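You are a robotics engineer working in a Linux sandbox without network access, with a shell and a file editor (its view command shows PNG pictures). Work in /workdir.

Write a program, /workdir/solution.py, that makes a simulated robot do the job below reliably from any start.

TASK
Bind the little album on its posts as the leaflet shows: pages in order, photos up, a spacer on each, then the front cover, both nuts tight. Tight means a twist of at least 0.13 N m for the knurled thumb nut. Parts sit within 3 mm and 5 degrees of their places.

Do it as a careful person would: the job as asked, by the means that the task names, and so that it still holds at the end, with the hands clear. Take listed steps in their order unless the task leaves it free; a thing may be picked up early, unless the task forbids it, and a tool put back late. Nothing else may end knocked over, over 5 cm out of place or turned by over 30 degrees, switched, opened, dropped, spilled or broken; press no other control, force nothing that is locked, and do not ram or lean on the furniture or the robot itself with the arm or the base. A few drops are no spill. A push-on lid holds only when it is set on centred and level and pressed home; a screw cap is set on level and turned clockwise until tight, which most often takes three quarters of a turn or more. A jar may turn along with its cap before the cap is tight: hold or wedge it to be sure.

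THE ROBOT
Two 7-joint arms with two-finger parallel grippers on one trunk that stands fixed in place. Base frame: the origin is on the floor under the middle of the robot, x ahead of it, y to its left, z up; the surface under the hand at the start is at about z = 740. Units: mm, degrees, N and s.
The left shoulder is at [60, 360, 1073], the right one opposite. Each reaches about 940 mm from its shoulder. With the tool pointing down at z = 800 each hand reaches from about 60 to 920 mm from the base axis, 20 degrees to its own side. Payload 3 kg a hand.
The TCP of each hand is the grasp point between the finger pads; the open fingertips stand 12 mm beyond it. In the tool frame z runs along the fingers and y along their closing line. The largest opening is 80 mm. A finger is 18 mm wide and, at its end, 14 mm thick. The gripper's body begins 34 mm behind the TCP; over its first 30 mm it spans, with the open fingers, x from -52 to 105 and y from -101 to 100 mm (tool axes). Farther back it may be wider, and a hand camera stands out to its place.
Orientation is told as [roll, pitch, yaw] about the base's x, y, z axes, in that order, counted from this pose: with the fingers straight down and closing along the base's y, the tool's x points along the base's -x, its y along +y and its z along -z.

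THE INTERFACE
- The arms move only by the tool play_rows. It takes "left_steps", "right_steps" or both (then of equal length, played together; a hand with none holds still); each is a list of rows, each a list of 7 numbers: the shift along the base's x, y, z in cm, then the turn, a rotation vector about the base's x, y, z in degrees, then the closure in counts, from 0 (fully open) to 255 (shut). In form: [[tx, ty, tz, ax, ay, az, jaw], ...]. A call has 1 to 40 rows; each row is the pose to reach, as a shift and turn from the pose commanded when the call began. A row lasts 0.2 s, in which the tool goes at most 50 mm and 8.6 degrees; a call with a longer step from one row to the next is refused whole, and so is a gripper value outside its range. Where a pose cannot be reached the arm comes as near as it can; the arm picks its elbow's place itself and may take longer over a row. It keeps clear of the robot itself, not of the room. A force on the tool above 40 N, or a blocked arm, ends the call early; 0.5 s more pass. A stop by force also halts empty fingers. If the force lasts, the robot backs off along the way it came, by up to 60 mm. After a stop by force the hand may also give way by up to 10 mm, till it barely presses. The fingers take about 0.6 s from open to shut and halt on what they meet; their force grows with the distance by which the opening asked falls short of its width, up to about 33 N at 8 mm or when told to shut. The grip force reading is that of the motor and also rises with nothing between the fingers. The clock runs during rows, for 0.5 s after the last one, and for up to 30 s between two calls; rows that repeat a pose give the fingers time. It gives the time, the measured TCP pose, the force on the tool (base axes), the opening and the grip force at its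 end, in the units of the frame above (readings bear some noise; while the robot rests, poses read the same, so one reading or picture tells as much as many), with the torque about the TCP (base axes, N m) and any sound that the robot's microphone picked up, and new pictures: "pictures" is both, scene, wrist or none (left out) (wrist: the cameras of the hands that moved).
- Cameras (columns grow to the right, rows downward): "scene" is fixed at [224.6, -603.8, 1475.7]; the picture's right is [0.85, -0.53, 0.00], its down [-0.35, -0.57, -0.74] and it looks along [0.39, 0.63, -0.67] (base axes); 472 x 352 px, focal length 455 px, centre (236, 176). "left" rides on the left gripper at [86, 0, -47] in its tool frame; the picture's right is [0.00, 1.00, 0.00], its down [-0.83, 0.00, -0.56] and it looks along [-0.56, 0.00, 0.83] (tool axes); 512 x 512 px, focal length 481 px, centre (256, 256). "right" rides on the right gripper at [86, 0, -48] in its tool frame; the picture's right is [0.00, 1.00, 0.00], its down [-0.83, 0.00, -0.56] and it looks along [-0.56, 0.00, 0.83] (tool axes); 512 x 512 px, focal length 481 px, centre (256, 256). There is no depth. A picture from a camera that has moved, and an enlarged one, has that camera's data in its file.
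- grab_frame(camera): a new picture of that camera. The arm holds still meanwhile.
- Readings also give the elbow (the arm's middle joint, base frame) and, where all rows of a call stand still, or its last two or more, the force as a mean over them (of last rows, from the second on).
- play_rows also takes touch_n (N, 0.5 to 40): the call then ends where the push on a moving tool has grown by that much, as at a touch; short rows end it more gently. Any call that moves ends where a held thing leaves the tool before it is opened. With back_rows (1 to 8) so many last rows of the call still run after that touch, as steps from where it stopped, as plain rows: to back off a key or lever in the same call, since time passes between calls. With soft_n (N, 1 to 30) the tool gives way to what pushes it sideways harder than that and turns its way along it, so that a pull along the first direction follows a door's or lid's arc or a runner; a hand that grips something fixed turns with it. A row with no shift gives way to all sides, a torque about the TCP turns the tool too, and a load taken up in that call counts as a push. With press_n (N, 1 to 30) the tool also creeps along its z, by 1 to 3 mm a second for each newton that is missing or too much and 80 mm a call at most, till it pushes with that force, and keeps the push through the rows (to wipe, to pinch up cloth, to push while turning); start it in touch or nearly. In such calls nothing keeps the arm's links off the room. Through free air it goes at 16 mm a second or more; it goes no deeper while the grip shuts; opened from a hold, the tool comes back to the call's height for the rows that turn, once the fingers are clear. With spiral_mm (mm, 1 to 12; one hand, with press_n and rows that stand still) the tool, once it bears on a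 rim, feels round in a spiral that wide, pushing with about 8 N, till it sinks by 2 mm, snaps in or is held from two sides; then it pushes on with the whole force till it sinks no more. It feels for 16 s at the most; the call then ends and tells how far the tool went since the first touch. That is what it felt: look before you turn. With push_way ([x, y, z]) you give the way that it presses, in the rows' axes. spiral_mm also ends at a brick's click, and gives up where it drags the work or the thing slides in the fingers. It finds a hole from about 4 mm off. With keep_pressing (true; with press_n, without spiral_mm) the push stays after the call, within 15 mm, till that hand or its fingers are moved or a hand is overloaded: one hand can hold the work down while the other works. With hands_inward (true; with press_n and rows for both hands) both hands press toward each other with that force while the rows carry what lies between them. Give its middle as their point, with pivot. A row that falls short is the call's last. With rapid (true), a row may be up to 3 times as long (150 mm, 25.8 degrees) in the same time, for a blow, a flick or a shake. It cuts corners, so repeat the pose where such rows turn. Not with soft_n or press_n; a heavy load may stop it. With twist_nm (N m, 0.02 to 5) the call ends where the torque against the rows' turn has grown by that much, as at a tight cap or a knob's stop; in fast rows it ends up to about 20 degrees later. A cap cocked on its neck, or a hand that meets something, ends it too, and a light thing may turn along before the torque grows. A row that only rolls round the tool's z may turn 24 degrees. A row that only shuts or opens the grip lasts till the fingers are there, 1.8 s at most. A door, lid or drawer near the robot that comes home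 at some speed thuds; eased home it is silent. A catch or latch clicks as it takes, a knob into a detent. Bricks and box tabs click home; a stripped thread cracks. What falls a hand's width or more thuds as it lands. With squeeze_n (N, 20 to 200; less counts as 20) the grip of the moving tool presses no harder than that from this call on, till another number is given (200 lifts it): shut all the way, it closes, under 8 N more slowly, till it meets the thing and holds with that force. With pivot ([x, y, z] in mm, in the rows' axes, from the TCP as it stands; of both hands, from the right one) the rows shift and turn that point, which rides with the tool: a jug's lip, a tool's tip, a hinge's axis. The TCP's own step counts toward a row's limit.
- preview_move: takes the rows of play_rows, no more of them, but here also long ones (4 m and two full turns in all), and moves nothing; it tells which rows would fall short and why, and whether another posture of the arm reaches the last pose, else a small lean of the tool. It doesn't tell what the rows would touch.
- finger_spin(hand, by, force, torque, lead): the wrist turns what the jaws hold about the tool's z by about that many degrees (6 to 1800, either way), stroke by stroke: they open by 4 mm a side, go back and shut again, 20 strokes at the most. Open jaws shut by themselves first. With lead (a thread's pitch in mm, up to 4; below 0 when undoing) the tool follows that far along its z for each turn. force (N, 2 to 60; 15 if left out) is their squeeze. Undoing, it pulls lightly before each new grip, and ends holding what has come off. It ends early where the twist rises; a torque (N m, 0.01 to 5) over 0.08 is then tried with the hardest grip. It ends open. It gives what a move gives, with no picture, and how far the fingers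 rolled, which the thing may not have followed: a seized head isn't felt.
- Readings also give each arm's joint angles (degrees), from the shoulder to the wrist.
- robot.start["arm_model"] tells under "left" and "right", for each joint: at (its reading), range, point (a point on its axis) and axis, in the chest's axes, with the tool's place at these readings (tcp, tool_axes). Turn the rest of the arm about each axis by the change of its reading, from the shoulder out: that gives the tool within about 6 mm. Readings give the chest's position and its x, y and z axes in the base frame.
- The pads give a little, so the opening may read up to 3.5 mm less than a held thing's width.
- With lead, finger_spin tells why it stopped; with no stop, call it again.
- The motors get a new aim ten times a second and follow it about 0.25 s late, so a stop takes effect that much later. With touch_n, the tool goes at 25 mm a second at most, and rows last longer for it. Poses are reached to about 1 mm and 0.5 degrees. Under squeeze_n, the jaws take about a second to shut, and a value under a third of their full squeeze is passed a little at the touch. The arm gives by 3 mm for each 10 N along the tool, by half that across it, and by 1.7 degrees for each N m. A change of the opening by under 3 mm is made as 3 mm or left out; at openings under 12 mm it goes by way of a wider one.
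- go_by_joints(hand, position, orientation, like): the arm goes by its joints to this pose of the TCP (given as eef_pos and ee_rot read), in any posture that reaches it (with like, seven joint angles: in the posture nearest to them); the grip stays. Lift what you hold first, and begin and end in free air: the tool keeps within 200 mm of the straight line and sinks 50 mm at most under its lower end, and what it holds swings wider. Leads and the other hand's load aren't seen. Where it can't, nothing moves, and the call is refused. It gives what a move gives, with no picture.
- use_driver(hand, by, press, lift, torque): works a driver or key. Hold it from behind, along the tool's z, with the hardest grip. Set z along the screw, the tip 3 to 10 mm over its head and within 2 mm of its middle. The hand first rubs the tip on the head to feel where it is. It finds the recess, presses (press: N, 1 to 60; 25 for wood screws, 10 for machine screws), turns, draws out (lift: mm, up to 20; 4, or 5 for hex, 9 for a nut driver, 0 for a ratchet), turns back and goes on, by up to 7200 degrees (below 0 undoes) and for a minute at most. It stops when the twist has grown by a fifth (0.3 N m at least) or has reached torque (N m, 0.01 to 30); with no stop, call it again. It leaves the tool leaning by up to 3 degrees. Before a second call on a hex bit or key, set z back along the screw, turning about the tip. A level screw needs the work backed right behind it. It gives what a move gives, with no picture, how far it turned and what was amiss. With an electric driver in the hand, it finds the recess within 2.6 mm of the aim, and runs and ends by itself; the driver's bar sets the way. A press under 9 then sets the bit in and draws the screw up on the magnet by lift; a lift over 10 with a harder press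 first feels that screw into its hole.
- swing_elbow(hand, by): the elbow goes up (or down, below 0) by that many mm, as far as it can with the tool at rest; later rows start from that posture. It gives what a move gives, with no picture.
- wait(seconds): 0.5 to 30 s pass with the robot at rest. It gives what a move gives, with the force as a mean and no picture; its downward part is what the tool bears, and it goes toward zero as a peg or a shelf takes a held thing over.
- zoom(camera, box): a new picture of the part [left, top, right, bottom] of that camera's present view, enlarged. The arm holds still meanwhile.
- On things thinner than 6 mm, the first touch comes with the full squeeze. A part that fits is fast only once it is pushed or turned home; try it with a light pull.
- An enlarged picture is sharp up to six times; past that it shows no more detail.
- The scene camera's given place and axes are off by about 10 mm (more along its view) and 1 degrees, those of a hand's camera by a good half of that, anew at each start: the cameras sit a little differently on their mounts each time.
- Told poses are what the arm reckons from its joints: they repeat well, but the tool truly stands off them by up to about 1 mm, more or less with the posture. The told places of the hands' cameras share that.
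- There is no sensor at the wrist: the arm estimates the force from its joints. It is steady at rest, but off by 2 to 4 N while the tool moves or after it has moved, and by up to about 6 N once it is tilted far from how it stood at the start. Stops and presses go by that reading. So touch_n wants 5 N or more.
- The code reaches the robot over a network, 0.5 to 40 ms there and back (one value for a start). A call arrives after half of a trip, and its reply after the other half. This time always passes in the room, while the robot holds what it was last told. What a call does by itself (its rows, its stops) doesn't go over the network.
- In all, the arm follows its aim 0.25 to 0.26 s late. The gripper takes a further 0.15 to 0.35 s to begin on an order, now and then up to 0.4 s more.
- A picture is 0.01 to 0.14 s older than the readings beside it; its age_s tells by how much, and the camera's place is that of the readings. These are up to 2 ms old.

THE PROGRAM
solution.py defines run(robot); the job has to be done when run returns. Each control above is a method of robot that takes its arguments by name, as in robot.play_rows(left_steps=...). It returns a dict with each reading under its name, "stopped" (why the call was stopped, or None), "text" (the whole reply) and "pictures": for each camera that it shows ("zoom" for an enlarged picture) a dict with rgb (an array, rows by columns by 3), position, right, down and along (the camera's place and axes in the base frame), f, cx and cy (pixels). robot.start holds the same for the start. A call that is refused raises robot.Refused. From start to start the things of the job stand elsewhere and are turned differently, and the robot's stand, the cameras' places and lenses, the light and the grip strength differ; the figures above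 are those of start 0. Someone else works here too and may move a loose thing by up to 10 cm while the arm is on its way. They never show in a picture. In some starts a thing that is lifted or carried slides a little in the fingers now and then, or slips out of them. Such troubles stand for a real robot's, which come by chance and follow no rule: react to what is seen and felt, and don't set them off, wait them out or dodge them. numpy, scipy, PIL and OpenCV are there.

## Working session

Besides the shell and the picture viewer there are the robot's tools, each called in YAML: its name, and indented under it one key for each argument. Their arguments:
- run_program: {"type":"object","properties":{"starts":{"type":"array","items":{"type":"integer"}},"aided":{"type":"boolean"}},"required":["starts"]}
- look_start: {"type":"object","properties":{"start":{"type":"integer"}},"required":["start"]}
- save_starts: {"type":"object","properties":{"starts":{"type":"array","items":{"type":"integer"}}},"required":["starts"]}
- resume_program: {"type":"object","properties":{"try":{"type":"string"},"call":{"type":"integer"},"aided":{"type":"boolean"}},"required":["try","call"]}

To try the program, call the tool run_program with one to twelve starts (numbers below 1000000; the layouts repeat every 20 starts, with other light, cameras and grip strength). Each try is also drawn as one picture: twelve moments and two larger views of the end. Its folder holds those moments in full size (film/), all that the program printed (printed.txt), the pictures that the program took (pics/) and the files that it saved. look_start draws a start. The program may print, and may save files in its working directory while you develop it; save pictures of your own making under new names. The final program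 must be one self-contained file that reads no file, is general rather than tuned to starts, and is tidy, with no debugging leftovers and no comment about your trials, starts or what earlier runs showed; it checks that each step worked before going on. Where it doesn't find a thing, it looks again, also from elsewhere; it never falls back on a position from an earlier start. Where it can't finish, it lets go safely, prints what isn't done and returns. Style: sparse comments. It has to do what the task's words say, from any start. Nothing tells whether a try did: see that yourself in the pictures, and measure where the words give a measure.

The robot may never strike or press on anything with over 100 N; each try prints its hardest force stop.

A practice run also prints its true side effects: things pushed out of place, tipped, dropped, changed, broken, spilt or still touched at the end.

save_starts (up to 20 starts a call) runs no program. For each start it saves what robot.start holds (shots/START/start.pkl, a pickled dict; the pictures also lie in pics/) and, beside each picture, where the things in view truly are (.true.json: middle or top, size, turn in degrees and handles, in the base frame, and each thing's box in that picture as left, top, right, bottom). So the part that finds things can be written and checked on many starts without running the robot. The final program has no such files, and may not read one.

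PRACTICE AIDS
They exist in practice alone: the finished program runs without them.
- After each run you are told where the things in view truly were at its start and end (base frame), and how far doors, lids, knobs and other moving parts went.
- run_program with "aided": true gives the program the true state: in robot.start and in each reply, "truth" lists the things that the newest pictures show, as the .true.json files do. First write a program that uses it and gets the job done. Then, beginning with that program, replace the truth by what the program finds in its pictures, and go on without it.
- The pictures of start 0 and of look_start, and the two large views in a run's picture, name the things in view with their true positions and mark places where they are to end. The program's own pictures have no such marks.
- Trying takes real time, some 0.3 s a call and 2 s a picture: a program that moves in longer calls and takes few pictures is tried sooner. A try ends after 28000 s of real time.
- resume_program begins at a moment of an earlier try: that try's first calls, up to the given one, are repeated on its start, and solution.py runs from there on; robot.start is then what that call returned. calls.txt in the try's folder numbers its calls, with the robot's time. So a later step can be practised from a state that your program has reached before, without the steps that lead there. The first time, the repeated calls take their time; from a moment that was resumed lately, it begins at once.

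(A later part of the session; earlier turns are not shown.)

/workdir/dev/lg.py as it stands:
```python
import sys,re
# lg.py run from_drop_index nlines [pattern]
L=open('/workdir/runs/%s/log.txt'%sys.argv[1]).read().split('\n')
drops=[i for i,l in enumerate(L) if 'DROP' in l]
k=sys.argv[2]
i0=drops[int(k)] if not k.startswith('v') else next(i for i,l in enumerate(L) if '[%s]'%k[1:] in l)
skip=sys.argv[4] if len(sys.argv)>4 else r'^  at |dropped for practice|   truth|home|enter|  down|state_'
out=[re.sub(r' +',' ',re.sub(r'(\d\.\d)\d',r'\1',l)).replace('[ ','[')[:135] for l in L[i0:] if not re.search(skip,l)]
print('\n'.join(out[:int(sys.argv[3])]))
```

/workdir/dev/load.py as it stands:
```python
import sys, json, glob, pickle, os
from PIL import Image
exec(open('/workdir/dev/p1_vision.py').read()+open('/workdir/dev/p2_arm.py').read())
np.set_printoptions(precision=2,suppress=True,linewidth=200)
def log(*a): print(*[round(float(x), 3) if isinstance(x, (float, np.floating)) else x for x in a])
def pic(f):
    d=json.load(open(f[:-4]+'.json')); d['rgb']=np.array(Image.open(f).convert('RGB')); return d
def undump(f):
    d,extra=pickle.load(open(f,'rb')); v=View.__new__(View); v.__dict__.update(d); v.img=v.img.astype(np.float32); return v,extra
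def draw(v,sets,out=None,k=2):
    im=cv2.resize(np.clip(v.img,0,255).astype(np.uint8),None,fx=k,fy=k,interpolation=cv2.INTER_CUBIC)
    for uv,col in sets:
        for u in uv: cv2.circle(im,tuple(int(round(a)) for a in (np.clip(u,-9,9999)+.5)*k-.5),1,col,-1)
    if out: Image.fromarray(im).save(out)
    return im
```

```bash
cd /workdir; sed -n 520,860p dev/p3_job.py
```

```text
                gains.append((before - crowd) * 0.3 ** tried - 40 * tried - 0.3 * s)
                if (met & ~touched).sum() > 3 and s > 5:
                    break
            for yaw, lean, aside in itertools.product(range(0, 360, 90), (0, 15, 30), {0, dx, -dx}):
                R = turn(UP, heading(flat) + yaw) @ turn([0, 1, 0], lean) @ DOWN
                R = arm.within_reach(pose(edge + TIPS * UP, R))[:3, :3]
                tips = np.array([(u, v, TIPS) for u in (-9, 9) for v in (-14, 14)]) @ R.T
                low = tips[tips[:, 2] < tips[:, 2].min() + 2]
                middle = low.mean(0)
                shift = aside * (((low - middle) @ flat[:3, 1]).max() + b - 7) * flat[:3, 1]
                X = pose(edge + shift - middle - (((tips - middle) @ way).max() + 7) * way, R)
                path, least = [], 1.5
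                for i in range(len(gains) + 1):
                    step, depth = lowered(moved(X, 5 * i * way), points, arm.floor, 20 - 0.45 * tilt(X))
                    if depth < least or not arm.reaches(step, -3) or not path and room_under(step, 0, 0, shape, 0) < 0:
                        break
                    path, least = path + [step], max(least, depth - 1)
                    if i >= 3:
                        yield gains[i - 1] - 2 * tilt(X) - 30 * abs(aside), path, push

    # Handling

    def approach(self, arm, part, G, opening):
        """Brings the open fingers down around a part. Stays above it, and says so, if it lies otherwise than planned."""
        name, planned = name_of(part.kind), part.T
        self.freshen(arm)
        arm.jaw = arm.counts(opening)
        self.travel(arm, arm.within_reach(moved(part.grasp(G), 100 * UP + 6 * part.grasp(G)[:3, 0])))
        for height in (20, 0):
            if not self.locate(arm, part):
                raise Trouble(f'the {name} is not where it was')
            T = part.grasp(G)
            if not arm.reaches(T, -3) or np.abs(untwist(inv(planned) @ part.T)).max() > 4:
                return False
            if height:
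                self.move(arm, moved(T, height * UP))
        T = moved(T, np.clip(0.3 - room_under(T, opening, opening, self.obstacles(arm, part), arm.floor), 0, 3) * UP)
        if arm.go(T, speed=6, touch_n=8) and arm.tool[2, 3] > T[2, 3] + 2.5:
            self.futile.append(T)
            raise Trouble(f'the fingers met something beside the {name}')
        return True

    def draw_in(self, arm, part):
        way = arm.aim[:3, 1] * [1, 1, 0] * np.sign(arm.aim[:3, 1] @ (arm.shoulder - arm.aim[:3, 3]))
        arm.go(moved(arm.aim, 14 * way), speed=3, touch_n=10)
        arm.set_jaw(width_of(part.kind) + 6)
        arm.set_jaw(80)
        self.move(arm, moved(arm.aim, 15 * UP), arm.within_reach(moved(arm.aim, 100 * UP)), speed=20)
        if not self.locate(arm, part):
            raise Trouble(f'the {name_of(part.kind)} is not where it was drawn to')

    def shove(self, part):
        """Pushes a part that can't be gripped where it lies to a freer place."""
        options = [(gain + (abs(gain) + 100) * self.chance.uniform(0, 0.3), arm, path, push)
                   for arm in self.arms for gain, path, push in self.pushes(arm, part)]
        if not options:
            raise Trouble(f'the {name_of(part.kind)} is out of reach')
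        _, arm, path, push = max(options, key=lambda option: option[0])
        self.futile.append(push)
        log('shove', part.kind, arm.hand, _, len(options), path[0][:3, 3], path[-1][:3, 3], tilt(path[0]))
        arm.jaw = arm.counts(0)
        self.travel(arm, moved(path[0], 70 * UP))
        if not arm.go(path[0], speed=6, touch_n=8) or arm.tool[2, 3] < path[0][2, 3] + 2.5:
            arm.go(*path, speed=3, touch_n=10)
        log('  shoved', arm.tool[:3, 3], str(arm.reply['stopped'])[:80])
        self.move(arm, moved(arm.aim, 3 * unit((path[0] - path[-1])[:3, 3]) + 3 * UP), moved(arm.aim, 70 * UP), speed=15)
        part.T = moved(part.T, 0.7 * (arm.aim - path[0])[:3, 3] * [1, 1, 0])

    def pick(self, arm, part):
        """Shuts the fingers on a part and lifts it."""
        arm.set_jaw(0, 5)
        if not arm.holds(part.kind):
            self.futile.append(arm.aim)
            raise Trouble(f'the {name_of(part.kind)} is not in the fingers')
        self.held = inv(arm.tool) @ part.T
        self.in_hand(arm, part)
        self.move(arm, moved(arm.aim, 12 * UP), speed=6, hold=0)

    def turn_over(self, giver, part):
        """Passes a part that is held by its underside to the other hand, which takes it by its face."""
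        kind, taker = part.kind.split()[0], next(arm for arm in self.arms if arm is not giver)
        over = pose(thickness_of(kind) * UP, turn([0, 1, 0], 180))
        self.cross(giver, pose([480, 60 * giver.side, giver.floor + 230], attitude(0)))
        self.move(giver, pose([480, 0, giver.floor + 230], attitude(0, (-90 * giver.side, 0))), hold=2)
        face = giver.tool @ self.in_hand(giver, part) @ over
        if kind == 'nut':
            spin = np.degrees(np.arctan2(face[0, 1], face[0, 0]))
            grips = [face @ grip_pose(kind, 0, spin, 0, 0, under) for under in (-6, -7.2, -8.2)]
        else:
            along = apply(inv(face), giver.tool[:3, 3])[0]
            grips = [face @ grip_pose(kind, along - np.copysign(36, along), 180 * (face[0, 0] < 0), 0, 0, 8)]
        taker.jaw = taker.counts(80)
        for grip in () if taker.go(grips[0] @ pose(-70 * UP)) else grips:
            if not taker.go(grip, speed=8, hold=2, touch_n=10):
                taker.set_jaw(0, 5)
            log('  handover', taker.width, taker.force, giver.force, untwist(inv(grip) @ taker.tool), taker.reply['stopped'])
            if taker.holds(kind):
                self.active, self.held, part.kind, part.T = taker, inv(taker.tool) @ face, kind, level(part.T @ over)
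                break
            taker.set_jaw(80)
        idle = giver if self.active is taker else taker
        idle.set_jaw(80)
        self.move(idle, idle.aim @ pose(-80 * UP), speed=15)
        self.park(idle)
        self.move(self.active, pose([480, 60 * self.active.side, giver.floor + 230], attitude(0)))
        self.in_hand(self.active, part)

    def let_go(self, arm, kind):
        arm.set_jaw(width_of(kind) + 10)
        self.held = None
        self.move(arm, moved(arm.aim, 15 * UP), moved(arm.aim, 75 * UP), speed=25)

    def carry(self, arm, part, T, via=()):
        """Brings the tool with a held part to a pose, as low over the board as the things on it allow."""
        points, shape, size = self.obstacles(arm, part), shape_of(Part(part.kind, self.held)), width_of(part.kind)
        path = [arm.aim]
        for X in (*via, T):
            path += arm.line(path[-1], X, 14, 7)
        need = []
        for X in path:
            P = apply(X, shape)
            near = cKDTree(P[:, :2]).query(points[:, :2], distance_upper_bound=16)[0] < np.inf
            need.append(max(points[near, 2].max(initial=arm.floor + REST_HIGH) + 13 - P[:, 2].min(),
                            6 - room_under(X, size, size, points, arm.floor), 0))
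        i = np.arange(len(path))
        lifts = (np.minimum(need, 110) - 12 * np.abs(i[:, None] - i)).max(1)
        path = [moved(X, lift * UP) for X, lift in zip(path, lifts)]
        stop = arm.play(arm.line(arm.aim, path[0], 14) + path[1:] + arm.line(path[-1], T, 14) + [T])
        if stop:
            raise Trouble(f'the {arm.hand} arm stopped: {stop[:110]}')

    def set_down(self, arm, part, T, look=True):
        def resting():
            X = arm.tool @ self.held
            if tilt(self.held) > 30:
                return inv(arm.tool) @ level(X, shape_of(Part(part.kind, X))[:, 2].min())
            return inv(arm.tool) @ upright(X, part.kind) if abs(self.held[2, 1]) > 0.11 else self.held

        self.carry(arm, part, moved(T, 15 * UP) @ inv(resting()))
        if look:
            self.in_hand(arm, part)
        end = moved(T, 0.5 * UP) @ inv(resting())
        room = room_under(end, width_of(part.kind), width_of(part.kind) + 10, self.obstacles(arm, part), arm.floor)
        arm.go(moved(end, np.clip(0.5 - room, 0, 15) * UP), speed=4, touch_n=6)
        part.T = T
        self.let_go(arm, part.kind)

    def thread(self, arm, part):
        """Lowers a held page, spacer or cover over both posts and lets it go just above the stack."""
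        kind = part.kind
        seats = self.seats(arm, kind)
        seat = seats[self.best_seat(arm, seats, inv(self.held), arm.aim)[1]]
        tips = moved(seat, (POST_TOP - self.height) * UP)
        holes = [(x, hole_y(kind), 0) for x in (-HOLE_X, HOLE_X)]
        # The way keeps off the narrow strip behind the album, from which a fallen part is hard to get back.
        x, y, _ = apply(inv(arm.album), (arm.aim @ self.held)[:3, 3])
        via = [pose(apply(arm.album, [k, (hole_y(kind) - hole_y('back')) / 2, 0]), seat[:3, :3]) @ inv(self.held)
               for k in (np.copysign(min(abs(x) - 100, 160), x), 0)]
        roundabout = y > 0 and abs(x) > 110 and all(arm.reaches(moved(X, z * UP)) for X in via for z in (0, 66))
        self.carry(arm, part, moved(tips, 14 * UP) @ inv(self.held), via if roundabout else ())
        for aside in (0, 0, 1.5, -1.5):
            H = self.in_hand(arm, part)
            self.home_in(arm, tips @ pose([aside, 0, 2.5]) @ inv(H), apply(H, holes), 0.45)
            under = arm.album[2, 3] + self.height + PHOTO * (kind == 'spacer')
            drop = max(0, 1.0 - room_under(seat @ inv(H), width_of(kind), width_of(kind) + 10, self.post_tips(arm.album), under))
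            way = POST_TOP + 2.5 - self.height - drop
            start = arm.aim
            stop = arm.go(moved(start, -min(way, 10) * UP), speed=2.5, touch_n=8)
            slid = np.abs(apply(self.in_hand(arm, part), holes) - apply(H, holes)).max()
            log('  enter', stop and stop[:60], slid, drop, arm.force)
            if not stop and slid < 2:
                stop = way > 10 and arm.go(moved(start, -way * UP), speed=5, touch_n=12)
                left = (arm.tool @ self.held)[2, 3] - seat[2, 3]
                log('  down', stop and stop[:60], left, arm.force)
                if left < drop + 4:
                    break
            self.move(arm, moved(start, 10 * UP), speed=8)
        else:
            self.doubt = True
            raise Trouble(f'the {name_of(kind)} does not go on the posts')
        part.T = seat
        self.let_go(arm, kind)

    @staticmethod
    def post_tips(album):
        return apply(album, [(x, hole_y('back'), POST_TOP) for x in (-HOLE_X, HOLE_X)])

    def settle(self, part):
        """Checks that a part lies flat on the stack. One that hangs on the posts is pushed down at its higher end."""
        kind = part.kind
        arm = self.active if self.active.album is not None else next(arm for arm in self.arms if arm.album is not None)
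        seat = max(self.seats(arm, kind), key=lambda T: T[:3, 0] @ part.T[:3, 0])
        R = attitude(heading(seat) + 90 + 90 * arm.side * np.sign(seat[1, 0]))
        above = arm.within_reach(pose(apply(seat, [0, 0, 90]), R))
        for pushes in range(4):
            if pushes or arm is not self.active or np.linalg.norm((arm.aim - above)[:3, 3]) > 80:
                arm.jaw = arm.counts(80)
                self.travel(arm, above)
            view = arm.look()
            dump('seat_' + kind, view, T=seat)
            T, fit = max((fit_part([view], kind, X, (2, 2, 3, 2, 2, 2), FINE, (2, 2, 8, 8, 6, 1)) for X in (seat, part.T)),
                         key=lambda found: found[1])
            off = untwist(inv(seat) @ T)
            log('  seat', off, fit)
            if fit < 0.4 or np.abs(off[[0, 1, 5]]).max() > 3:
                break
            part.T = T
            if off[2] < 3.5 + pushes and np.abs(off[3:]).max() < 3 + pushes:
                return
            spot = apply(T, [np.clip(1000 * T[2, 0], -30, 30), hole_y(kind), thickness_of(kind)])
            R = arm.within_reach(pose(spot, R))[:3, :3]
            touch = pose(spot - TIPS * R[:, 2], R)
            depth = room_under(touch, 0, 0, self.post_tips(arm.album), seat[2, 3] + thickness_of(kind) - 1.5)
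            arm.set_jaw(0)
            self.move(arm, moved(touch, 40 * UP), moved(touch, 8 * UP), speed=20)
            arm.go(moved(touch, -depth * UP), speed=2, touch_n=7)
            self.move(arm, moved(touch, 60 * UP), speed=20)
        raise Trouble(f'the {name_of(kind)} is not seen flat on the stack')

    def set_nut(self, arm, part, post):
        seats = self.seats(arm, 'nut', post)
        seat = seats[self.best_seat(arm, seats, inv(self.held), arm.aim)[1]]
        tip = moved(seat, 5 * UP)
        self.carry(arm, part, moved(tip, 14 * UP) @ inv(self.held))
        for grope in (False, True, True):
            H = self.in_hand(arm, part)
            self.home_in(arm, moved(tip, 2.5 * UP) @ inv(H), H[None, :3, 3], 0.3)
            start = arm.aim
            stop = arm.go(moved(start, -10 * UP), speed=1.5, touch_n=6)
            log('  nut on', stop and stop[:60], (tip - arm.tool @ H)[2, 3], arm.force)
            if grope and (tip - arm.tool @ H)[2, 3] < 1.8:
                arm.play([arm.aim] * 3, press_n=8, spiral_mm=4, push_way=[0, 0, -1])
                arm.aim = arm.tool
                log('  groped', (tip - arm.tool @ H)[:3, 3], arm.force, arm.reply['text'][-400:])
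            if (tip - arm.tool @ H)[2, 3] > 1.8:
                break
            self.move(arm, moved(start, 10 * UP), speed=8)
        else:
            self.doubt = True
            raise Trouble('the nut does not go on its post')
        part.T = arm.tool @ self.held
        self.twists.pop(post, None)
        arm.set_jaw(2 * NUT_R + 12)
        self.held = None

    def invert(self, arm, nut):
        """Takes a nut that sits loose on the cover by its upper half, and lays it down the other way up."""
        self.move(arm, moved(arm.aim, (nut.T[2, 3] + NUT_H - 4.5 - apply(arm.aim, TIPS * UP)[2]) * UP), speed=4)
        self.pick(arm, nut)
        self.turn_over(arm, nut)
        self.put_back(self.active, nut)

    def nut_on_post(self, arm, T, hand):
        """Looks at a nut on its post from just above it. `hand` is the tool's pose in the nut's frame."""
        arm.set_jaw(2 * NUT_R + 12, 1)
        self.travel(arm, moved(T @ hand, 30 * UP), speed=25)
        view = arm.look()
        dump('nutpost', view, T=T)
        found, fit = fit_part([view], 'nut', T, (0.5, 0.5, 4, 0.5, 0.5, 0.1), (5, 3, 1.5, 1.0), (1, 1, 6, 0, 0, 0))
        log('  nut at', apply(inv(arm.album), found[:3, 3]), fit)
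        if fit < 0.5 or np.linalg.norm((found - T)[:2, 3]) > 3:
            raise Trouble('the nut is not on its post')
        T = pose(found[:3, 3])
        self.move(arm, T @ hand, speed=8)
        return T

    def turner(self, post):
        """The arm that turns the nut on a post with the least lean, its grip in mid-stroke, and half the stroke."""
        arms = sorted((arm for arm in self.arms if arm.album is not None), key=lambda arm: arm is not self.active)
        for lean, half in ((0, 75), (0, 60), (0, 45), (3, 45), (6, 45), (9, 40), (12, 40), (15, 30), (18, 30), (24, 20)):
            for arm in arms:
                p = apply(arm.album, [post, hole_y('back'), self.height])
                for yaw in sorted(range(-180, 180, 10), key=lambda yaw: abs(wrap(yaw + 27 * arm.side))):
                    for G in (grip_pose('nut', 0, yaw, signed, 0, -3.5) for signed in (lean, -lean)):
                        if all(arm.reaches(pose(p, turn(UP, a)) @ G, 3) for a in np.linspace(-half, half, 7)):
                            return arm, G, half
        raise Trouble('the nut is out of reach')

    @staticmethod
    def stroke(arm, T, G, half, shut=True, feel=False):
        """Goes back round a nut, grips it and turns clockwise. Feeling, it gives the twist and opening at each step."""
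        def arc(start, end, step):
            return [T @ pose(R=turn(UP, a)) @ G for a in np.linspace(start, end, int(abs(end - start) / step) + 2)]

        step = 240 / (12 + tilt(G))
        arm.jaw = arm.counts(2 * NUT_R + 10)
        stop = arm.play([arm.aim] + arc(heading(inv(T) @ arm.aim @ inv(G)), half, step)[1:], rapid=True)
        if shut and not stop:
            arm.jaw = arm.counts(0)
        readings = []
        for rows in [[X] for X in arc(half, -half, 3)] if feel else [arc(half, -half, step)]:
            stop = stop or arm.play(rows, rapid=True)
            readings.append((arm.reply[arm.hand + '_torque'][2], arm.width))
        log('    stroke', half, arm.width, arm.force, arm.reply[arm.hand + '_grip_force'], arm.reply['t'], *(np.array(readings).T if feel else ()))
        if stop:
            raise Trouble(f'the {arm.hand} arm stopped: {stop[:110]}')
        if shut and not arm.holds('nut'):
            raise Trouble('the nut is not in the fingers')
        return np.array(readings).T

    def tighten(self, nut, post):
        """Runs a nut down and turns on till the pads slip round it. Notes the twist that it then holds against."""
        arm, G, half = self.turner(post)
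        log('  strokes', arm.hand, half, G[:3, 0], G[:3, 2])
        advance, end = PITCH * half / 180, pose(R=turn(UP, -half)) @ G
        T = pose(np.r_[apply(arm.album, [post, hole_y('back'), 0])[:2], nut.T[2, 3]])
        last = np.inf
        while True:
            nut.T = T = self.nut_on_post(arm, T, end)
            gap = T[2, 3] - arm.album[2, 3] - self.height - 0.4
            if gap < 2 and post not in self.twists:
                self.invert(arm, nut)
                raise Trouble('the nut slid down its post without taking the thread, and was turned over')
            self.twists[post] = 0.0
            if gap < 0.8 or gap > last - 0.5:
                break
            last = gap
            for _ in range(int(min(gap, 3.2) / advance) + 1):
                self.stroke(arm, T, G, half)
                T = moved(T, -advance * UP)
        if gap > 3:
            raise Trouble('the nut does not run down its post')
        # The twist is noisy, so many readings are set against those of the empty hand. Those count at which the
        # knurl spreads the slipping jaws.
        idle = self.stroke(arm, T, G, min(half, 40), shut=False, feel=True)[0]
        bearing, slips = [], 0
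        for _ in range(12):
            for _ in range(1 if slips else int(0.7 / advance) + 1):
                self.stroke(arm, T, G, half)
            twists, widths = self.stroke(arm, T, G, min(half, 30), feel=True)[:, 1:]
            if (np.diff(widths) > 0).any() and (np.diff(widths) < 0).any():
                slips += 1
                bearing += list(twists[np.gradient(widths) > 0] - idle.mean())
                doubt = idle.std() * np.sqrt(1 / len(bearing) + 1 / len(idle))
                log('  twist', np.mean(bearing), doubt, len(bearing))
                if slips == 5 or np.mean(bearing) - 1.5 * doubt > TIGHT:
                    self.twists[post] = np.mean(bearing)
                    return self.let_go(arm, 'nut')
        raise Trouble('the nut does not get tight')

    def stand_up(self, nut):
```

```bash
cd /workdir; sed -n 860,1160p dev/p3_job.py; cat dev/debug.py dev/stress.py
```

```text
    def stand_up(self, nut):
        """Takes a nut that lies on its side to a free spot. Where the grip allows, it is turned till it tips upright."""
        centre, bearing = apply(nut.T, NUT_H / 2 * UP), np.degrees(np.arctan2(nut.T[1, 2], nut.T[0, 2]))
        options = []
        for arm in self.arms:
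            points = self.obstacles(arm, nut)
            for yaw, lean, aside in itertools.product(range(0, 360, 90), (-18, -12, -6, 0, 12, 24, 36), (0, 12, -12)):
                R = turn(UP, bearing + yaw + aside) @ turn([0, 1, 0], lean) @ DOWN
                T, size = pose(centre - 8.5 * R[:, 2], R), NUT_H if yaw % 180 else 2 * NUT_R
                swing = 0 if yaw % 180 or 0 <= lean < 24 else 36 - lean if lean < 0 else -20 - lean
                if room_under(T, size + 2, size + 12, points, arm.floor) > 0.3:
                    cost = self.strain(arm, T) + 5 * self.repeats(T) + 0.1 * (abs(aside) - abs(swing)) + 0.06 * max(0, lean)
                    options.append((cost, arm, T, size, lean + swing))
        cost, arm, grip, size, lean = min(options, key=lambda option: option[0], default=[np.inf] * 5)
        if cost > 8:
            return False
        self.futile.append(grip)
        points, options = self.obstacles(arm, nut), []
        for place in self.places(arm, nut):
            T = place @ pose(12 * UP, turn([0, 1, 0], lean) @ DOWN) @ pose(-8.5 * UP)
            lift = max(0, 0.5 - room_under(T, size, size + 12, points, arm.floor))
            options.append((self.strain(arm, T) + lift + 0.5 * (1 - T[:3, 1] @ grip[:3, 1]), moved(T, lift * UP)))
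        cost, end = min(options, key=lambda option: option[0], default=(np.inf, None))
        log('stand up', arm.hand, grip[:3, 3], grip[:3, 2], size, lean, cost, end if end is None else end[:3, 3])
        if cost == np.inf:
            raise Trouble('there is no room to stand the nut up')
        self.freshen(arm)
        arm.jaw = arm.counts(size + 12)
        self.travel(arm, moved(grip, 40 * UP))
        view = arm.look()
        dump('lying', view, T=nut.T)
        T, fit = fit_part([view], 'nut', nut.T, (3, 3, 3, 5, 5, 0.1), COARSE[1:])
        log('  lying', untwist(inv(nut.T) @ T), fit)
        if fit < 0.4:
            raise Trouble('the nut is not where it was')
        arm.go(moved(grip, (apply(T, NUT_H / 2 * UP) - centre) * [1, 1, 0]), speed=6, touch_n=8)
        arm.set_jaw(0, 5)
        if arm.width < NUT_H - 4:
            raise Trouble('the nut is not in the fingers')
        self.held = inv(arm.tool) @ T
        self.carry(arm, nut, moved(end, 10 * UP))
        arm.go(end, speed=4, touch_n=6)
        nut.T = pose(apply(end, 8.5 * UP) * [1, 1, 0] + arm.floor * UP)
        self.let_go(arm, 'nut')
        return True

    def choose(self, parts, post):
        """The best (part, arm, grip, place) to go on with. With a place, the part is first to be laid there."""
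        cost, best = 25, (min(parts, key=lambda part: part.T[0, 3]), None, None, None)
        for part in parts:
            option = self.plan(part, post, cost, direct=part.kind in COUNTS)
            if option[1]:
                cost, best = option[0], (part, *option[1:], None)
        for part in parts:
            option = self.relay(part, cost) if cost > EASY and part.kind in COUNTS and post is None else (cost, None)
            if option[1]:
                cost, best = option[0], (part, *option[1:])
        log(best[0].kind, best[1] and best[1].hand, 'relay %s' % best[3][:2, 3] if best[3] is not None else '', cost, *(() if best[2] is None else (best[2][:3, 3], best[2][:3, 2])), 't', self.active.reply['t'])
        return best

    def fetch(self, kind, post):
        """Picks a part of this kind so that it can go to the album. One that was lost or disturbed goes first."""
        for _ in range(8):
            parts = [part for part in self.parts if part.kind.split()[0] == kind]
            if not parts:
                raise Trouble(f'no {name_of(kind)} is in sight')
            part, arm, G, place = self.choose([self.target] if self.target in parts else parts, post)
            self.target = part
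            on_side = kind == 'nut' and tilt(part.T) > 45
            if arm and not on_side:
                if not self.approach(arm, part, G, width_of(kind) + 12):
                    continue
                self.pick(arm, part)
                if part.kind != kind:
                    if apply(inv(self.held), TIPS * UP)[2] < -2 and abs(self.held[2, 1]) < 0.1:
                        self.turn_over(arm, part)
                    self.put_back(self.active, part)
                elif place is None:
                    return arm, part
                else:
                    self.set_down(arm, part, place)
                continue
            arm, G = self.straddle(part) if self.on_rests(part) else (None, None)
            if arm:
                log(kind, arm.hand, 'draw in', G[:3, 3], G[:3, 2], G[:3, 1])
                if self.approach(arm, part, G, 80):
                    self.draw_in(arm, part)
                continue
            if not (on_side and self.stand_up(part)):
                self.shove(part)
            if not self.search(part, post):
                raise Trouble(f'the {name_of(kind)} is not where it was moved to')
        raise Trouble(f'the {name_of(kind)} could not be picked up')

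    # Recovering

    def put_back(self, arm, part):
        """Lays a held part in the nearest free place, or else where it was taken from."""
        here, size, points = arm.tool @ self.held, width_of(part.kind), self.obstacles(arm, part)
        if np.linalg.norm((here - self.album)[:2, 3]) < 110:
            self.move(arm, moved(arm.aim, max(0, self.album[2, 3] + POST_TOP + 14 - here[2, 3]) * UP), speed=8)

        def cost(T):
            cramped = max(0, -room_under(T @ inv(self.held), size, size + 10, points, arm.floor))
            return np.linalg.norm((T - here)[:3, 3]) + 150 * (1 - T[:3, 0] @ here[:3, 0]) + 30 * cramped

        places = [T for T in self.places(arm, part) if arm.reaches(T @ inv(self.held))]
        self.set_down(arm, part, min(places, key=cost, default=level(part.T)), look=False)

    def free_hand(self):
        """Leaves the working hand empty, open and above everything. Says whether a part was laid down."""
        arm, part, laid = self.active, self.target, False
        if self.held is not None:
            arm.set_jaw(0, 3)
        if self.held is not None and arm.width > 2.5:
            with contextlib.suppress(Trouble):
                self.put_back(arm, part)
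                laid = True
        if self.held is not None:
            part.T = level(arm.tool @ self.held, arm.floor)
            self.held = None
        if part is not None and arm.width < width_of(part.kind) + 8:
            arm.set_jaw(width_of(part.kind) + 10)
        arm.go(arm.within_reach(moved(arm.aim, max(0, arm.floor + 110 - arm.aim[2, 3]) * UP)), speed=15)
        return laid

    def look_round(self, arm, spot, yaws):
        """Pictures of a spot on the board, from different sides."""
        arm.jaw = arm.counts(80)
        views = []
        for R in map(attitude, yaws):
            T = arm.within_reach(pose([spot[0], spot[1], arm.floor + 230] + 60 * R[:, 0], R))
            if R[0, 0] < 0 or arm.reaches(T):
                self.travel(arm, T, hold=2)
                views.append(arm.look())
                dump('round', views[-1], spot=spot)
        return views

    def guesses(self, views, kind, around, floor, thorough):
        """Rough poses of a part that may lie anyhow near a place, as (score, face, pose)."""
        faces = (kind, UNDERSIDE[kind]) if kind in UNDERSIDE else (kind,)
        flips = [pose(R=turn(UP, a)) for a in (0, 180)[:len(faces)]]
        found = [T for view in views for T in quads(view, kind) if kind != 'nut' and -15 < T[2, 3] - floor < 90]
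        for face in faces if thorough else ():
            seeds = [T for _, T in spot_parts(views[0], face, around[:3, 3], 150, floor + 5, 4, 3.0, 0.12)]
            if kind == 'nut':
                hunts = [(seed, (30, 30, 32, 0, 0, 0), 4000) for seed in seeds + [around]]
            else:
                hunts = [(seed @ flip, (35, 35, 32, 65, 35, 12), 8000) for seed in seeds for flip in flips[:1 + (face == kind)]]
                hunts.append((around, (45, 45, 32, 65, 45, 180), 20000))
            for seed, spread, count in hunts:
                for score, T in hunt(views, face, level(seed, floor + 30), spread, count, 3):
                    if kind == 'nut':
                        lying = [turn(UP, a) @ turn([0, 1, 0], 90) for a in range(0, 180, 20)]
                        yield from ((score, kind, T @ pose(NUT_H / 2 * (UP - R[:, 2]), R)) for R in [np.eye(3)] + lying)
                    elif score > 0.35:
                        found.append(T)
        for i, T in enumerate(found if kind != 'nut' else ()):
            if all(np.abs(untwist(inv(other) @ T)).max() > 6 for other in found[:i]):
                for face, flip in itertools.product(faces, flips):
                    score, X = hunt(views, face, T @ flip, (6, 6, 10, 10, 6, 4), 200, 1)[0]
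                    yield score, face, X

    def search(self, part, post, shift=(0, 0)):
        """Looks for a part in any pose around where it was last known. Says whether it was found."""
        around, kind = moved(part.T, [*shift, 0]), part.kind.split()[0]
        arm = min(self.arms, key=lambda arm: np.linalg.norm(arm.shoulder[:2] - around[:2, 3]) - 40 * (arm is self.active))
        known = [other.T[:3, 3] for other in self.parts if other is not part and other.kind == kind]
        known += [tip for x, tip in zip((-HOLE_X, HOLE_X), self.post_tips(self.album)) if kind == 'nut' and x != post]

        def fresh(T):
            x, y, z = apply(inv(self.album), T[:3, 3])
            buried = abs(x) < 60 and abs(y) < 26 and z < self.height - 3.5
            return not buried and y < 160 and all(np.linalg.norm(T[:3, 3] - p) > 14 for p in known)

        best, views = (0.0, None, None), []
        for effort, yaws in enumerate(((0, -60, 60), (), (120, -120))[:2 + (shift == (0, 0))]):
            views += self.look_round(arm, around[:3, 3], yaws)
            for score, face, T in sorted(self.guesses(views, kind, around, arm.floor, effort), key=lambda guess: -guess[0]):
                facing = [view for view in views if kind == 'nut' or unit(view.eye - T[:3, 3]) @ T[:3, 2] > 0.25]
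                if len(facing) > 1 and score > 0.4 and score + 1 > best[0] and fresh(T):
                    T, fit = fit_part(facing, face, T, (8, 8, 8, 8, 8, 8), COARSE[kind == 'nut':])
                    if fit > 0.45 and score + fit > best[0] and fresh(T):
                        best = (score + fit, face, T)
            if best[0] > (0 if effort else 1.4):
                part.kind, part.T = best[1:]
                if kind == 'nut' and tilt(part.T) < 15:
                    part.T = pose(apply(part.T, NUT_H / 2 * UP) - NUT_H / 2 * UP)
                log('  found', part.kind, part.T[:3, 3], heading(part.T), tilt(part.T), best[0])
                break
        truth(self)  # DEV
        return best[1] is not None

    def on_posts(self, part, post):
        """Whether a part's holes are round the posts."""
        xs = (post,) if part.kind == 'nut' else (-HOLE_X, HOLE_X)
        holes = apply(inv(self.album) @ part.T, [(0 if part.kind == 'nut' else x, hole_y(part.kind), 0) for x in xs])
        off = np.abs(holes[np.argsort(holes[:, 0])] - [(x, hole_y('back'), 0) for x in xs])
        facing = part.kind in ('spacer', 'nut') or part.T[:3, 0] @ self.album[:3, 0] > 0
        return facing and off[:, :2].max() < 3 and off[:, 2].max() < POST_TOP - 1.5

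    def recover(self, kind, post, attempt):
        """Finds out where things are after a mishap. Gives the part if it has come to sit on the posts."""
        laid, part = self.free_hand(), self.target
        if self.doubt:
            self.doubt = False
            self.find_posts(self.active)
        if laid:
            return None
        found = part is not None and self.search(part, post)
        if found and part.kind == kind and self.on_posts(part, post):
            return part
        if not found or attempt % 3 == 0:
            self.survey([(0, 0), (60, 70), (-60, -70)][attempt % 3], [part] * found)
        for shift in ((-90, 0), (0, 150), (0, -150), (90, 0)) if part in self.parts and not found else ():
            if self.search(part, post, shift):
                break
        return None

    def bring(self, kind, post):
        arm, part = self.fetch(kind, post)
        if kind == 'nut':
            self.set_nut(arm, part, post)
        else:
            self.thread(arm, part)
        return part

    def add(self, kind, post=None):
        """Puts the next part on the posts, and tries again after a mishap."""
        for attempt in range(10):
            try:
                part = attempt and self.recover(kind, post, attempt) or self.bring(kind, post)
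                if kind == 'nut':
                    self.tighten(part, post)
                else:
                    self.settle(part)
                break
            except Trouble as trouble:
                print(f'Trying again: {trouble}.')
                log('TROUBLE', trouble)
                postmortem(self)
        else:
            raise Trouble(f'the {name_of(kind)} could not be put on')
        self.parts.remove(part)
        self.stack.append(kind)
        self.height += thickness_of(kind) * (kind != 'nut')
        self.target, self.futile = None, []
        return part

    def bind(self):
        for shift in ((0, 0), (80, 70), (-80, -70)):
            self.survey(shift)
            if self.album is not None and len(self.parts) > 8:
                break
        else:
            raise Trouble('the album or its parts are not in sight')
        near, far = sorted(self.arms, key=lambda arm: np.linalg.norm(arm.shoulder - self.album[:3, 3]))
        pages = self.read_leaflet(self.arms[0])
        self.pages = pages  # DEV
        for arm in self.arms:
            self.calibrate(arm)
        self.survey()
        self.rests = [Part(part.kind, level(part.T, near.floor + REST_HIGH)) for part in self.parts if part.kind != 'nut']
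        for arm in (near, far):
            self.find_posts(arm)
        for kind in [kind for page in pages for kind in (page, 'spacer')] + ['cover']:
            self.add(kind)
        first = self.add('nut', -HOLE_X)
        self.add('nut', HOLE_X)
        for _ in range(3):
            try:
                return self.tighten(first, -HOLE_X)
            except Trouble as trouble:
                print(f'Trying again: {trouble}.')
                self.free_hand()
        raise Trouble('the first nut could not be checked once the second was tight')


def run(robot):
    job = Job(robot)
    try:
        job.bind()
        print('The album is bound; the nuts hold against', ' and '.join(f'{t:.2f}' for t in job.twists.values()), 'N m.')
        if min(job.twists.values()) < TIGHT:
            print(f'Not sure: a nut was turned till the hardest grip slipped, but its twist read under {TIGHT} N m.')
    except Exception as trouble:
        log(__import__('traceback').format_exc())
        missing = [name_of(kind) for kind in COUNTS for _ in range(COUNTS[kind] - job.stack.count(kind))]
        print(f'Not done: {trouble}. Still to go on: {", ".join(missing) or "nothing"}.')
        log('FAIL', trouble)
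        if job.active:
            job.free_hand()
    for arm in job.arms:
        with contextlib.suppress(Trouble):
            job.park(arm)


import pickle as _pickle
np.set_printoptions(precision=2, suppress=True, linewidth=260, legacy='1.25')
_n = [0]
def log(*a):
    with open('log.txt', 'a') as f:
        print(*[round(float(x), 2) if isinstance(x, (float, np.floating)) else x for x in a], file=f)
def dump(name, view, **extra):
    _n[0] += 1
    d = dict(view.__dict__); d['img'] = np.clip(view.img, 0, 400).astype(np.float16)
    _pickle.dump((d, extra), open(f'v{_n[0]:03d}_{name}.pkl', 'wb'))
    with open('log.txt', 'a') as f:
        f.write(f'[{_n[0]}]')
def truth(job):
    r = job.robot.grab_frame(camera=job.active.hand)
    name = job.target and {'cover': 'front cover'}.get(job.target.kind.split()[0], job.target.kind.split()[0])
    qs = [q for q in r.get('truth', []) if name and name in q['name']]
    for q in sorted(qs, key=lambda q: np.linalg.norm(np.array(q['centre']) - job.target.T[:3, 3]))[:1]:
        log('   true', q['name'], q.get('centre'), q.get('yaw'), q.get('tilt'))
def postmortem(job):
    arm = job.active
    log('  at', arm.tool[:3, 3], arm.width, arm.reply['t'], str(arm.reply['stopped'])[:200])
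    t = job.robot.wait(seconds=1)['t']
    r = job.robot.grab_frame(camera=arm.hand)
    dump('fail', arm.view_of(r['pictures'][arm.hand]))
    name = job.target and {'cover': 'front cover'}.get(job.target.kind.split()[0], job.target.kind.split()[0])
    for q in r.get('truth', []):
        if name and name in q['name']:
            log('   truth', q['name'], q.get('centre'), q.get('yaw'), q.get('tilt'))
    d = {k: v for k, v in job.__dict__.items() if k not in ('robot', 'arms', 'active', 'parts', 'rests', 'target', 'stroke')}
    d['_parts'] = [p.__dict__ for p in job.parts]; d['_rests'] = [p.__dict__ for p in job.rests]
    d['_target'] = job.parts.index(job.target) if job.target in job.parts else None
    d['_active'] = job.arms.index(arm)
    d['_arms'] = [{k: v for k, v in a.__dict__.items() if k not in ('robot', 'reply')} for a in job.arms]
    _pickle.dump(d, open(f'state_{t:.1f}.pkl', 'wb'))
    log(f'   state_{t:.1f}')


import os as _os
_start = _os.getcwd()
_rng = None
_carry, _thread, _set_nut, _tighten = Job.carry, Job.thread, Job.set_nut, Job.tighten
_done = []
def _dropping(f):
    def g(self, arm, part, *a):
        key = len(self.stack)
        most = 1 if STRESS[0] == 1 else {'nut': 3, 'cover': 2}.get(part.kind, 0)
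        self._drop = STRESS[0] and _done.count(key) < most and _rng.uniform() < 2
        _done.append(key)
        return f(self, arm, part, *a)
    return g
def _carry2(self, arm, part, *T):
    if not self.__dict__.get('_drop'):
        return _carry(self, arm, part, *T)
    self._drop = False
    play = arm.play
    def cut(path, **o):
        k = int(_rng.uniform(0.15, 1.0) * (len(path) - 3))
        log('DROP', part.kind, k, len(path), path[k][:3, 3])
        play(path[:k]); arm.jaw = arm.counts(width_of(part.kind) + 8)
        play([path[k - 1]] + path[k:k + 2]); arm.jaw = arm.counts(0)
        return 'dropped for practice'
    arm.play = cut
    try:
        _carry(self, arm, part, *T)
    finally:
        del arm.play
def _tighten2(self, nut, post):
    if not STRESS[0]:
        return _tighten(self, nut, post)
    def skip(*a, **k):
        raise StopIteration
    self.stroke = skip
    try:
        _tighten(self, nut, post)
    except StopIteration:
        self.twists[post] = 1
        self.let_go(self.active, 'nut')
import time as _time
_t0 = _time.time()
_look = Arm.look
def _look2(self, *a, **k):
    if _time.time() - _t0 > 80 * 60:
        raise TimeoutError('time cap')
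    return _look(self, *a, **k)
Arm.look = _look2
Job.carry, Job.thread, Job.set_nut, Job.tighten = _carry2, _dropping(_thread), _dropping(_set_nut), _tighten2
STRESS = [0]
_run = run
def run(robot):
    global _rng
    seed = int(abs(robot.start['left_eef_pos'][0] * 10 + robot.start['pictures']['scene']['rgb'].sum()))
    _rng = np.random.default_rng(seed)
    import re
    m = re.search(r'start(\d+)', _start)
    STRESS[0] = int(m.group(1)) // 1000 if m else 1 + (seed % 3 == 0)
    log('cwd', _start, STRESS)
    _run(robot)
```

```bash
cd /workdir; python3 dev/lg.py 032_start1005 7 60 "truth" | cut -c1-200
```

```text
DROP spacer 13 43 [728.7 141.7 791.6]
TROUBLE the left arm stopped: dropped for practice
 at [727.5 133.1 789.6] 26.2 897.0 None
 state_898.5
[138][139][140] found spacer [736.7 135.1 764.4] 114.8 14.8 1.7
 true spacer strip [737.0, 135.0, 766.0] -65.0 14
spacer left relay [585.8 140.1] 14.5 [-64.9 -0. 12.3] [-0.1 0. -0.9] t 915.2
[141] loc spacer [737. 134.8 762.9] 114.8 14.7 0.8
[142] loc spacer [736.8 135.1 763.4] 114.9 14.3 0.9
[143] held [0.0 0.6 -0.0 -0.8 0.1 -0.5] 0.9 17.3
[144] held [0.1 -0.0 -0.3 -0.4 0.3 -0.0] 0.9 17.3
spacer right 1.3 [0. 0. 4.] [0. 0. -1.] t 939.7
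 unwound [6.7 -30.1 -21.8 148.3 -12.6 60.6 -6.2] [-0.1 -0.1 0.4 -0.2 -0.0 -0. ] None
[145] loc spacer [585.5 140.2 764.9] 89.9 0.2 0.8
[146] loc spacer [585.5 139.6 764.8] 89.8 0.2 0.9
[147] held [0.1 0.4 -0.0 -0.0 0.0 -0.0] 1.0 17.3
[148] held [-0.3 0.0 0.2 0.0 0.3 -0.1 ] 0.9 17.3
 home 2 0.3
[149] held [0.3 0.0 0.1 0.0 -0.6 0.1] 0.8 17.3
 enter None 0.6 14.0 [-0.2 -0.1 1.8]
 down None 15.2 [-0.6 0. 3.8]
[150] seat [1.4 -0.8 14.2 -1.7 -0.2 0.0] 0.8
[151] seat [1.5 -1.0 14.9 -1.5 -0.0 0.0] 0.9
[152] seat [1.5 -1. 14.7 -1.4 -0.0 0.0] 0.9
[153] seat [1.4 -0.8 14.6 -1.1 0.0 0.1] 0.8
TROUBLE the spacer is not seen flat on the stack
 at [756.2 -68.6 884.3] 0.0 1009.8 None
 state_1011.4
[155][156][157] found spacer [756.9 -68.1 808.7] 89.8 0.1 1.5
 true spacer strip [756.0, -68.0, 810.0] -90.0 0
[158] seat [1.8 -0.8 14.9 -0.1 0.1 0.0] 0.8
[159] seat [1.5 -0.8 14.9 0.0 0.0 -0.0] 0.8
[160] seat [1.8 -1.1 14.4 0.1 0.0 -0.0] 0.8
[161] seat [1.4 -1.1 14.8 0.1 -0.2 -0.0] 0.8
TROUBLE the spacer is not seen flat on the stack
 at [756.9 -65.1 884.0] 0.0 1064.8 None
 state_1066.3
[163][164][165] found spacer [757.3 -68.1 808.7] 89.8 0.6 1.5
 true spacer strip [756.0, -68.0, 810.0] -90.0 0
[166] seat [1.7 -1.1 14.8 0.3 0.0 0.0] 0.8
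[167] seat [1.4 -1.0 14.9 0.3 0.1 -0.0] 0.9
[168] seat [1.7 -1.2 14.7 0.2 0.0 -0.0] 0.8
[169] seat [1.5 -1.3 14.9 0.2 -0.1 -0.0] 0.8
TROUBLE the spacer is not seen flat on the stack
 at [757.7 -65.6 884.6] 0.0 1119.2 None
 state_1120.8
[171][172][173] found spacer [757.3 -68.0 808.8] 89.8 0.4 1.5
 true spacer strip [756.0, -68.0, 810.0] -90.0 0
[174] seat [1.7 -1.3 14.7 0.3 0.2 -0. ] 0.8
[175] seat [1.7 -1.2 14.7 0.2 0.0 -0.0] 0.8
[176] seat [1.6 -1.0 14.8 0.2 0.1 -0.0] 0.8
[177] seat [1.7 -1.0 14.8 0.1 -0.2 0.0] 0.8
TROUBLE the spacer is not seen flat on the stack
 at [756.6 -63.7 883.9] 0.0 1174.5 None
 state_1176.0
[179][180][181] found spacer [757.1 -67.9 809.1] 89.8 0.4 1.5
 true spacer strip [756.0, -68.0, 810.0] -90.0 0
[182] seat [2.0 -1.2 14.4 -0.6 -0.0 -0. ] 0.9
[183] seat [1.4 -0.9 14.6 -0.6 0.0 0.0] 0.9
[184] seat [1.8 -1.2 14.8 -0.5 0.1 -0.0] 0.8
```

```bash
cd /workdir; sed -n 1,60p dev/p1_vision.py; grep -n "def post_edges" -A22 dev/p1_vision.py; grep -h "enter" runs/03[0-2]*/log.txt runs/023*/log.txt | awk '{for(i=1;i<=NF;i++) if($i=="enter"){print $(i+3)}}' | sort -n | uniq -c | sort -k2 -n | tail -40
```

```text
import contextlib
import functools
import itertools

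import numpy as np
import cv2
from scipy.ndimage import uniform_filter1d
from scipy.spatial import cKDTree
from scipy.spatial.transform import Rotation

# Part frame: origin under the middle, x along the length, y toward the holes, z up. Sizes in mm.
LENGTH, HOLE_X, HOLE_R = 148.0, 50.0, 3.3
POST_R, POST_TOP = 2.5, 52.0
NUT_R, NUT_H, BORE_R = 9.0, 11.0, 2.8
PHOTO = 4.0
PAGES = ('red', 'yellow', 'green', 'teal', 'pink')
# log(R/G), log(B/G) after balancing on the grey board
TINT = {'red': (0.88, 0.02), 'yellow': (0.27, -1.02), 'green': (-0.49, -0.54), 'teal': (-0.63, 0.01),
        'pink': (0.44, 0.12), 'spacer': (0.31, -0.39), 'cover': (-0.24, 0.38), 'back': (-0.24, 0.38),
        'nut': (0.25, -0.95)}
UNDERSIDE = {kind: kind + ' underside' for kind in PAGES + ('cover',)}
COARSE, FINE = (7, 4, 2.5, 1.6, 1.0, 0.7), (1.8, 1.2, 0.8, 0.6)
DOWN = np.diag([-1.0, 1.0, -1.0])
UP = np.array([0.0, 0.0, 1.0])


def length_of(kind):
    return 2 * NUT_R if kind == 'nut' else LENGTH


def width_of(kind):
    return {'spacer': 18.0, 'nut': 2 * NUT_R}.get(kind, 58.0)


def thickness_of(kind):
    return {'spacer': 4.0, 'nut': NUT_H, 'cover': 3.5, 'back': 3.5}.get(kind.split()[0], 3.0)


def hole_y(kind):
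    return 0.0 if kind in ('spacer', 'nut') else 20.0


def pose(p=(0, 0, 0), R=None):
    T = np.eye(4)
    T[:3, 3] = p
    if R is not None:
        T[:3, :3] = R
    return T


def turn(axis, degrees):
    axis = np.asarray(axis, float)
    return Rotation.from_rotvec(axis / np.linalg.norm(axis) * degrees, degrees=True).as_matrix()


def twist(v):
    return pose(v[:3], Rotation.from_rotvec(v[3:], degrees=True).as_matrix())


def untwist(T):
520:def post_edges(view, T, low, reach):
521-    """The middle lines of both posts above height `low` of the album."""
522-    P = np.array([(x, hole_y('back'), z) for x in (-HOLE_X, HOLE_X) for z in np.arange(low + 1.5, POST_TOP - 2, 0.7)])
523-    side = unit(np.cross(UP, P - apply(inv(T), view.eye)))
524-    uv, n, s, colours, within, ok = profiles(view, T, P, side, np.tile(UP, (len(P), 1)), reach + POST_R + 0.5)
525-    r = 2 * np.abs(((view.px(apply(T, P + POST_R * side)) - uv) * n).sum(1))
526-    g = np.minimum(np.linalg.norm(slope(colours), axis=2), 60) * within
527-    brass = likeness(colours, 'nut')
528-    k = np.arange(len(s))
529-    score = np.zeros_like(g)
530-    for i in np.flatnonzero(ok):
531-        a, b = np.interp(k - r[i], k, g[i]), np.interp(k + r[i], k, g[i])
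532-        score[i] = (np.sqrt(a * b) + 0.15 * (a + b)) * uniform_filter1d(brass[i], 2 * int(r[i]) + 1)
533-    uv = uv + n * (s[0] + 0.5 * peak(score, score.argmax(1)))[:, None]
534-    return Edges(view, P, uv, n, np.ones(len(P)), ok, score.max(1) > 6)
535-
536-
537-def page_order(view, foot):
538-    """The pages in the order of the leaflet's steps. A step shows its new page, with its photos, in full colour."""
539-    uv = np.stack(np.meshgrid(*[np.arange(n) for n in view.size]), -1)
540-    ray = np.dstack([(uv - view.c) / view.f, np.ones(uv.shape[:2])]) @ view.T[:3, :3].T
541-    across, high = ray[..., 1] / ray[..., 0], ray[..., 2] / ray[..., 0]
542-    free = (view.eye[2] + high * (foot[0] - view.eye[0]) > foot[2]) & (view.free > 0)
      1 13.39
      1 13.44
      1 13.45
      1 13.46
      1 13.47
      2 13.53
      1 13.61
      1 13.62
      1 13.66
      1 13.67
      1 13.73
      1 13.74
      1 13.76
      1 13.81
      1 13.82
      2 13.86
      1 13.88
      1 13.96
      1 13.97
      1 13.98
      1 13.99
      1 14.01
      1 14.05
      1 14.09
      1 14.12
      1 14.21
      1 14.25
      1 14.33
      1 14.36
      1 14.41
      1 14.44
      1 14.51
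      2 14.54
      1 14.56
      1 14.6
      1 14.65
      1 14.83
      1 15.0
      2 15.22
      1 16.74
```

```bash
cd /workdir; cat dev/show.py; ls runs/032_start1005 | grep -E "v14[6-9]|v15[0-9]"; python3 dev/show.py 3 runs/032_start1005/v148*.pkl runs/032_start1005/v149*.pkl runs/032_start1005/v150*.pkl runs/032_start1005/v155*.pkl runs/032_start1005/v156*.pkl runs/032_start1005/v158*.pkl
```

```text
exec(open('/workdir/dev/load.py').read())
# usage: show.py cols file.pkl ... ; overlays the expected pose (green) and refit edges (red)
cols=int(sys.argv[1]); ims=[]
for f in sys.argv[2:]:
    v,ex=undump(f); name=os.path.basename(f)[:-4]; kind=name.split('_')[-1]
    sets=[]
    T=ex.get('T'); T=v.tool@ex['H'] if 'H' in ex else T
    if 'nutpost' in name: kind='nut'
    if T is not None and kind in TINT:
        T2,fit=fit_part([v],kind,T,(6,3,3,1,6,2))
        e=part_edges(v,kind,T2,.7)
        sets=[(e.uv,(255,255,0))]
        if kind!='nut': sets.append((v.px(apply(T,outline(kind)[0])),(0,255,0)))
        print(name,'grey',v.grey,untwist(inv(T)@T2),round(fit,2))
    im=draw(v,sets,k=1).copy(); cv2.putText(im,f.split('/')[-2][4:]+' '+name,(4,14),0,.5,(255,255,0)); ims.append(im)
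while len(ims)%cols: ims.append(0*ims[0])
Image.fromarray(np.vstack([np.hstack(ims[i:i+cols]) for i in range(0,len(ims),cols)])).save('/tmp/m.png')
v146_loc_spacer.pkl
v147_held_spacer.pkl
v148_held_spacer.pkl
v149_held_spacer.pkl
v150_seat_spacer.pkl
v151_seat_spacer.pkl
v152_seat_spacer.pkl
v153_seat_spacer.pkl
v154_fail.pkl
v155_round.pkl
v156_round.pkl
v157_round.pkl
v158_seat_spacer.pkl
v159_seat_spacer.pkl
v148_held_spacer grey [-0.    0.05] [-0.43  0.05  0.13  0.12  0.54 -0.13] 0.91
v149_held_spacer grey [-0.    0.05] [ 0.43  0.03  0.26  0.12 -0.8   0.14] 0.88
v150_seat_spacer grey [-0.    0.05] [ 1.88 -0.76 14.09 -0.09  0.    0.01] 0.82
v158_seat_spacer grey [-0.    0.06] [-20.12  -0.99  13.29  -0.16   1.09  -0.  ] 0.31
```

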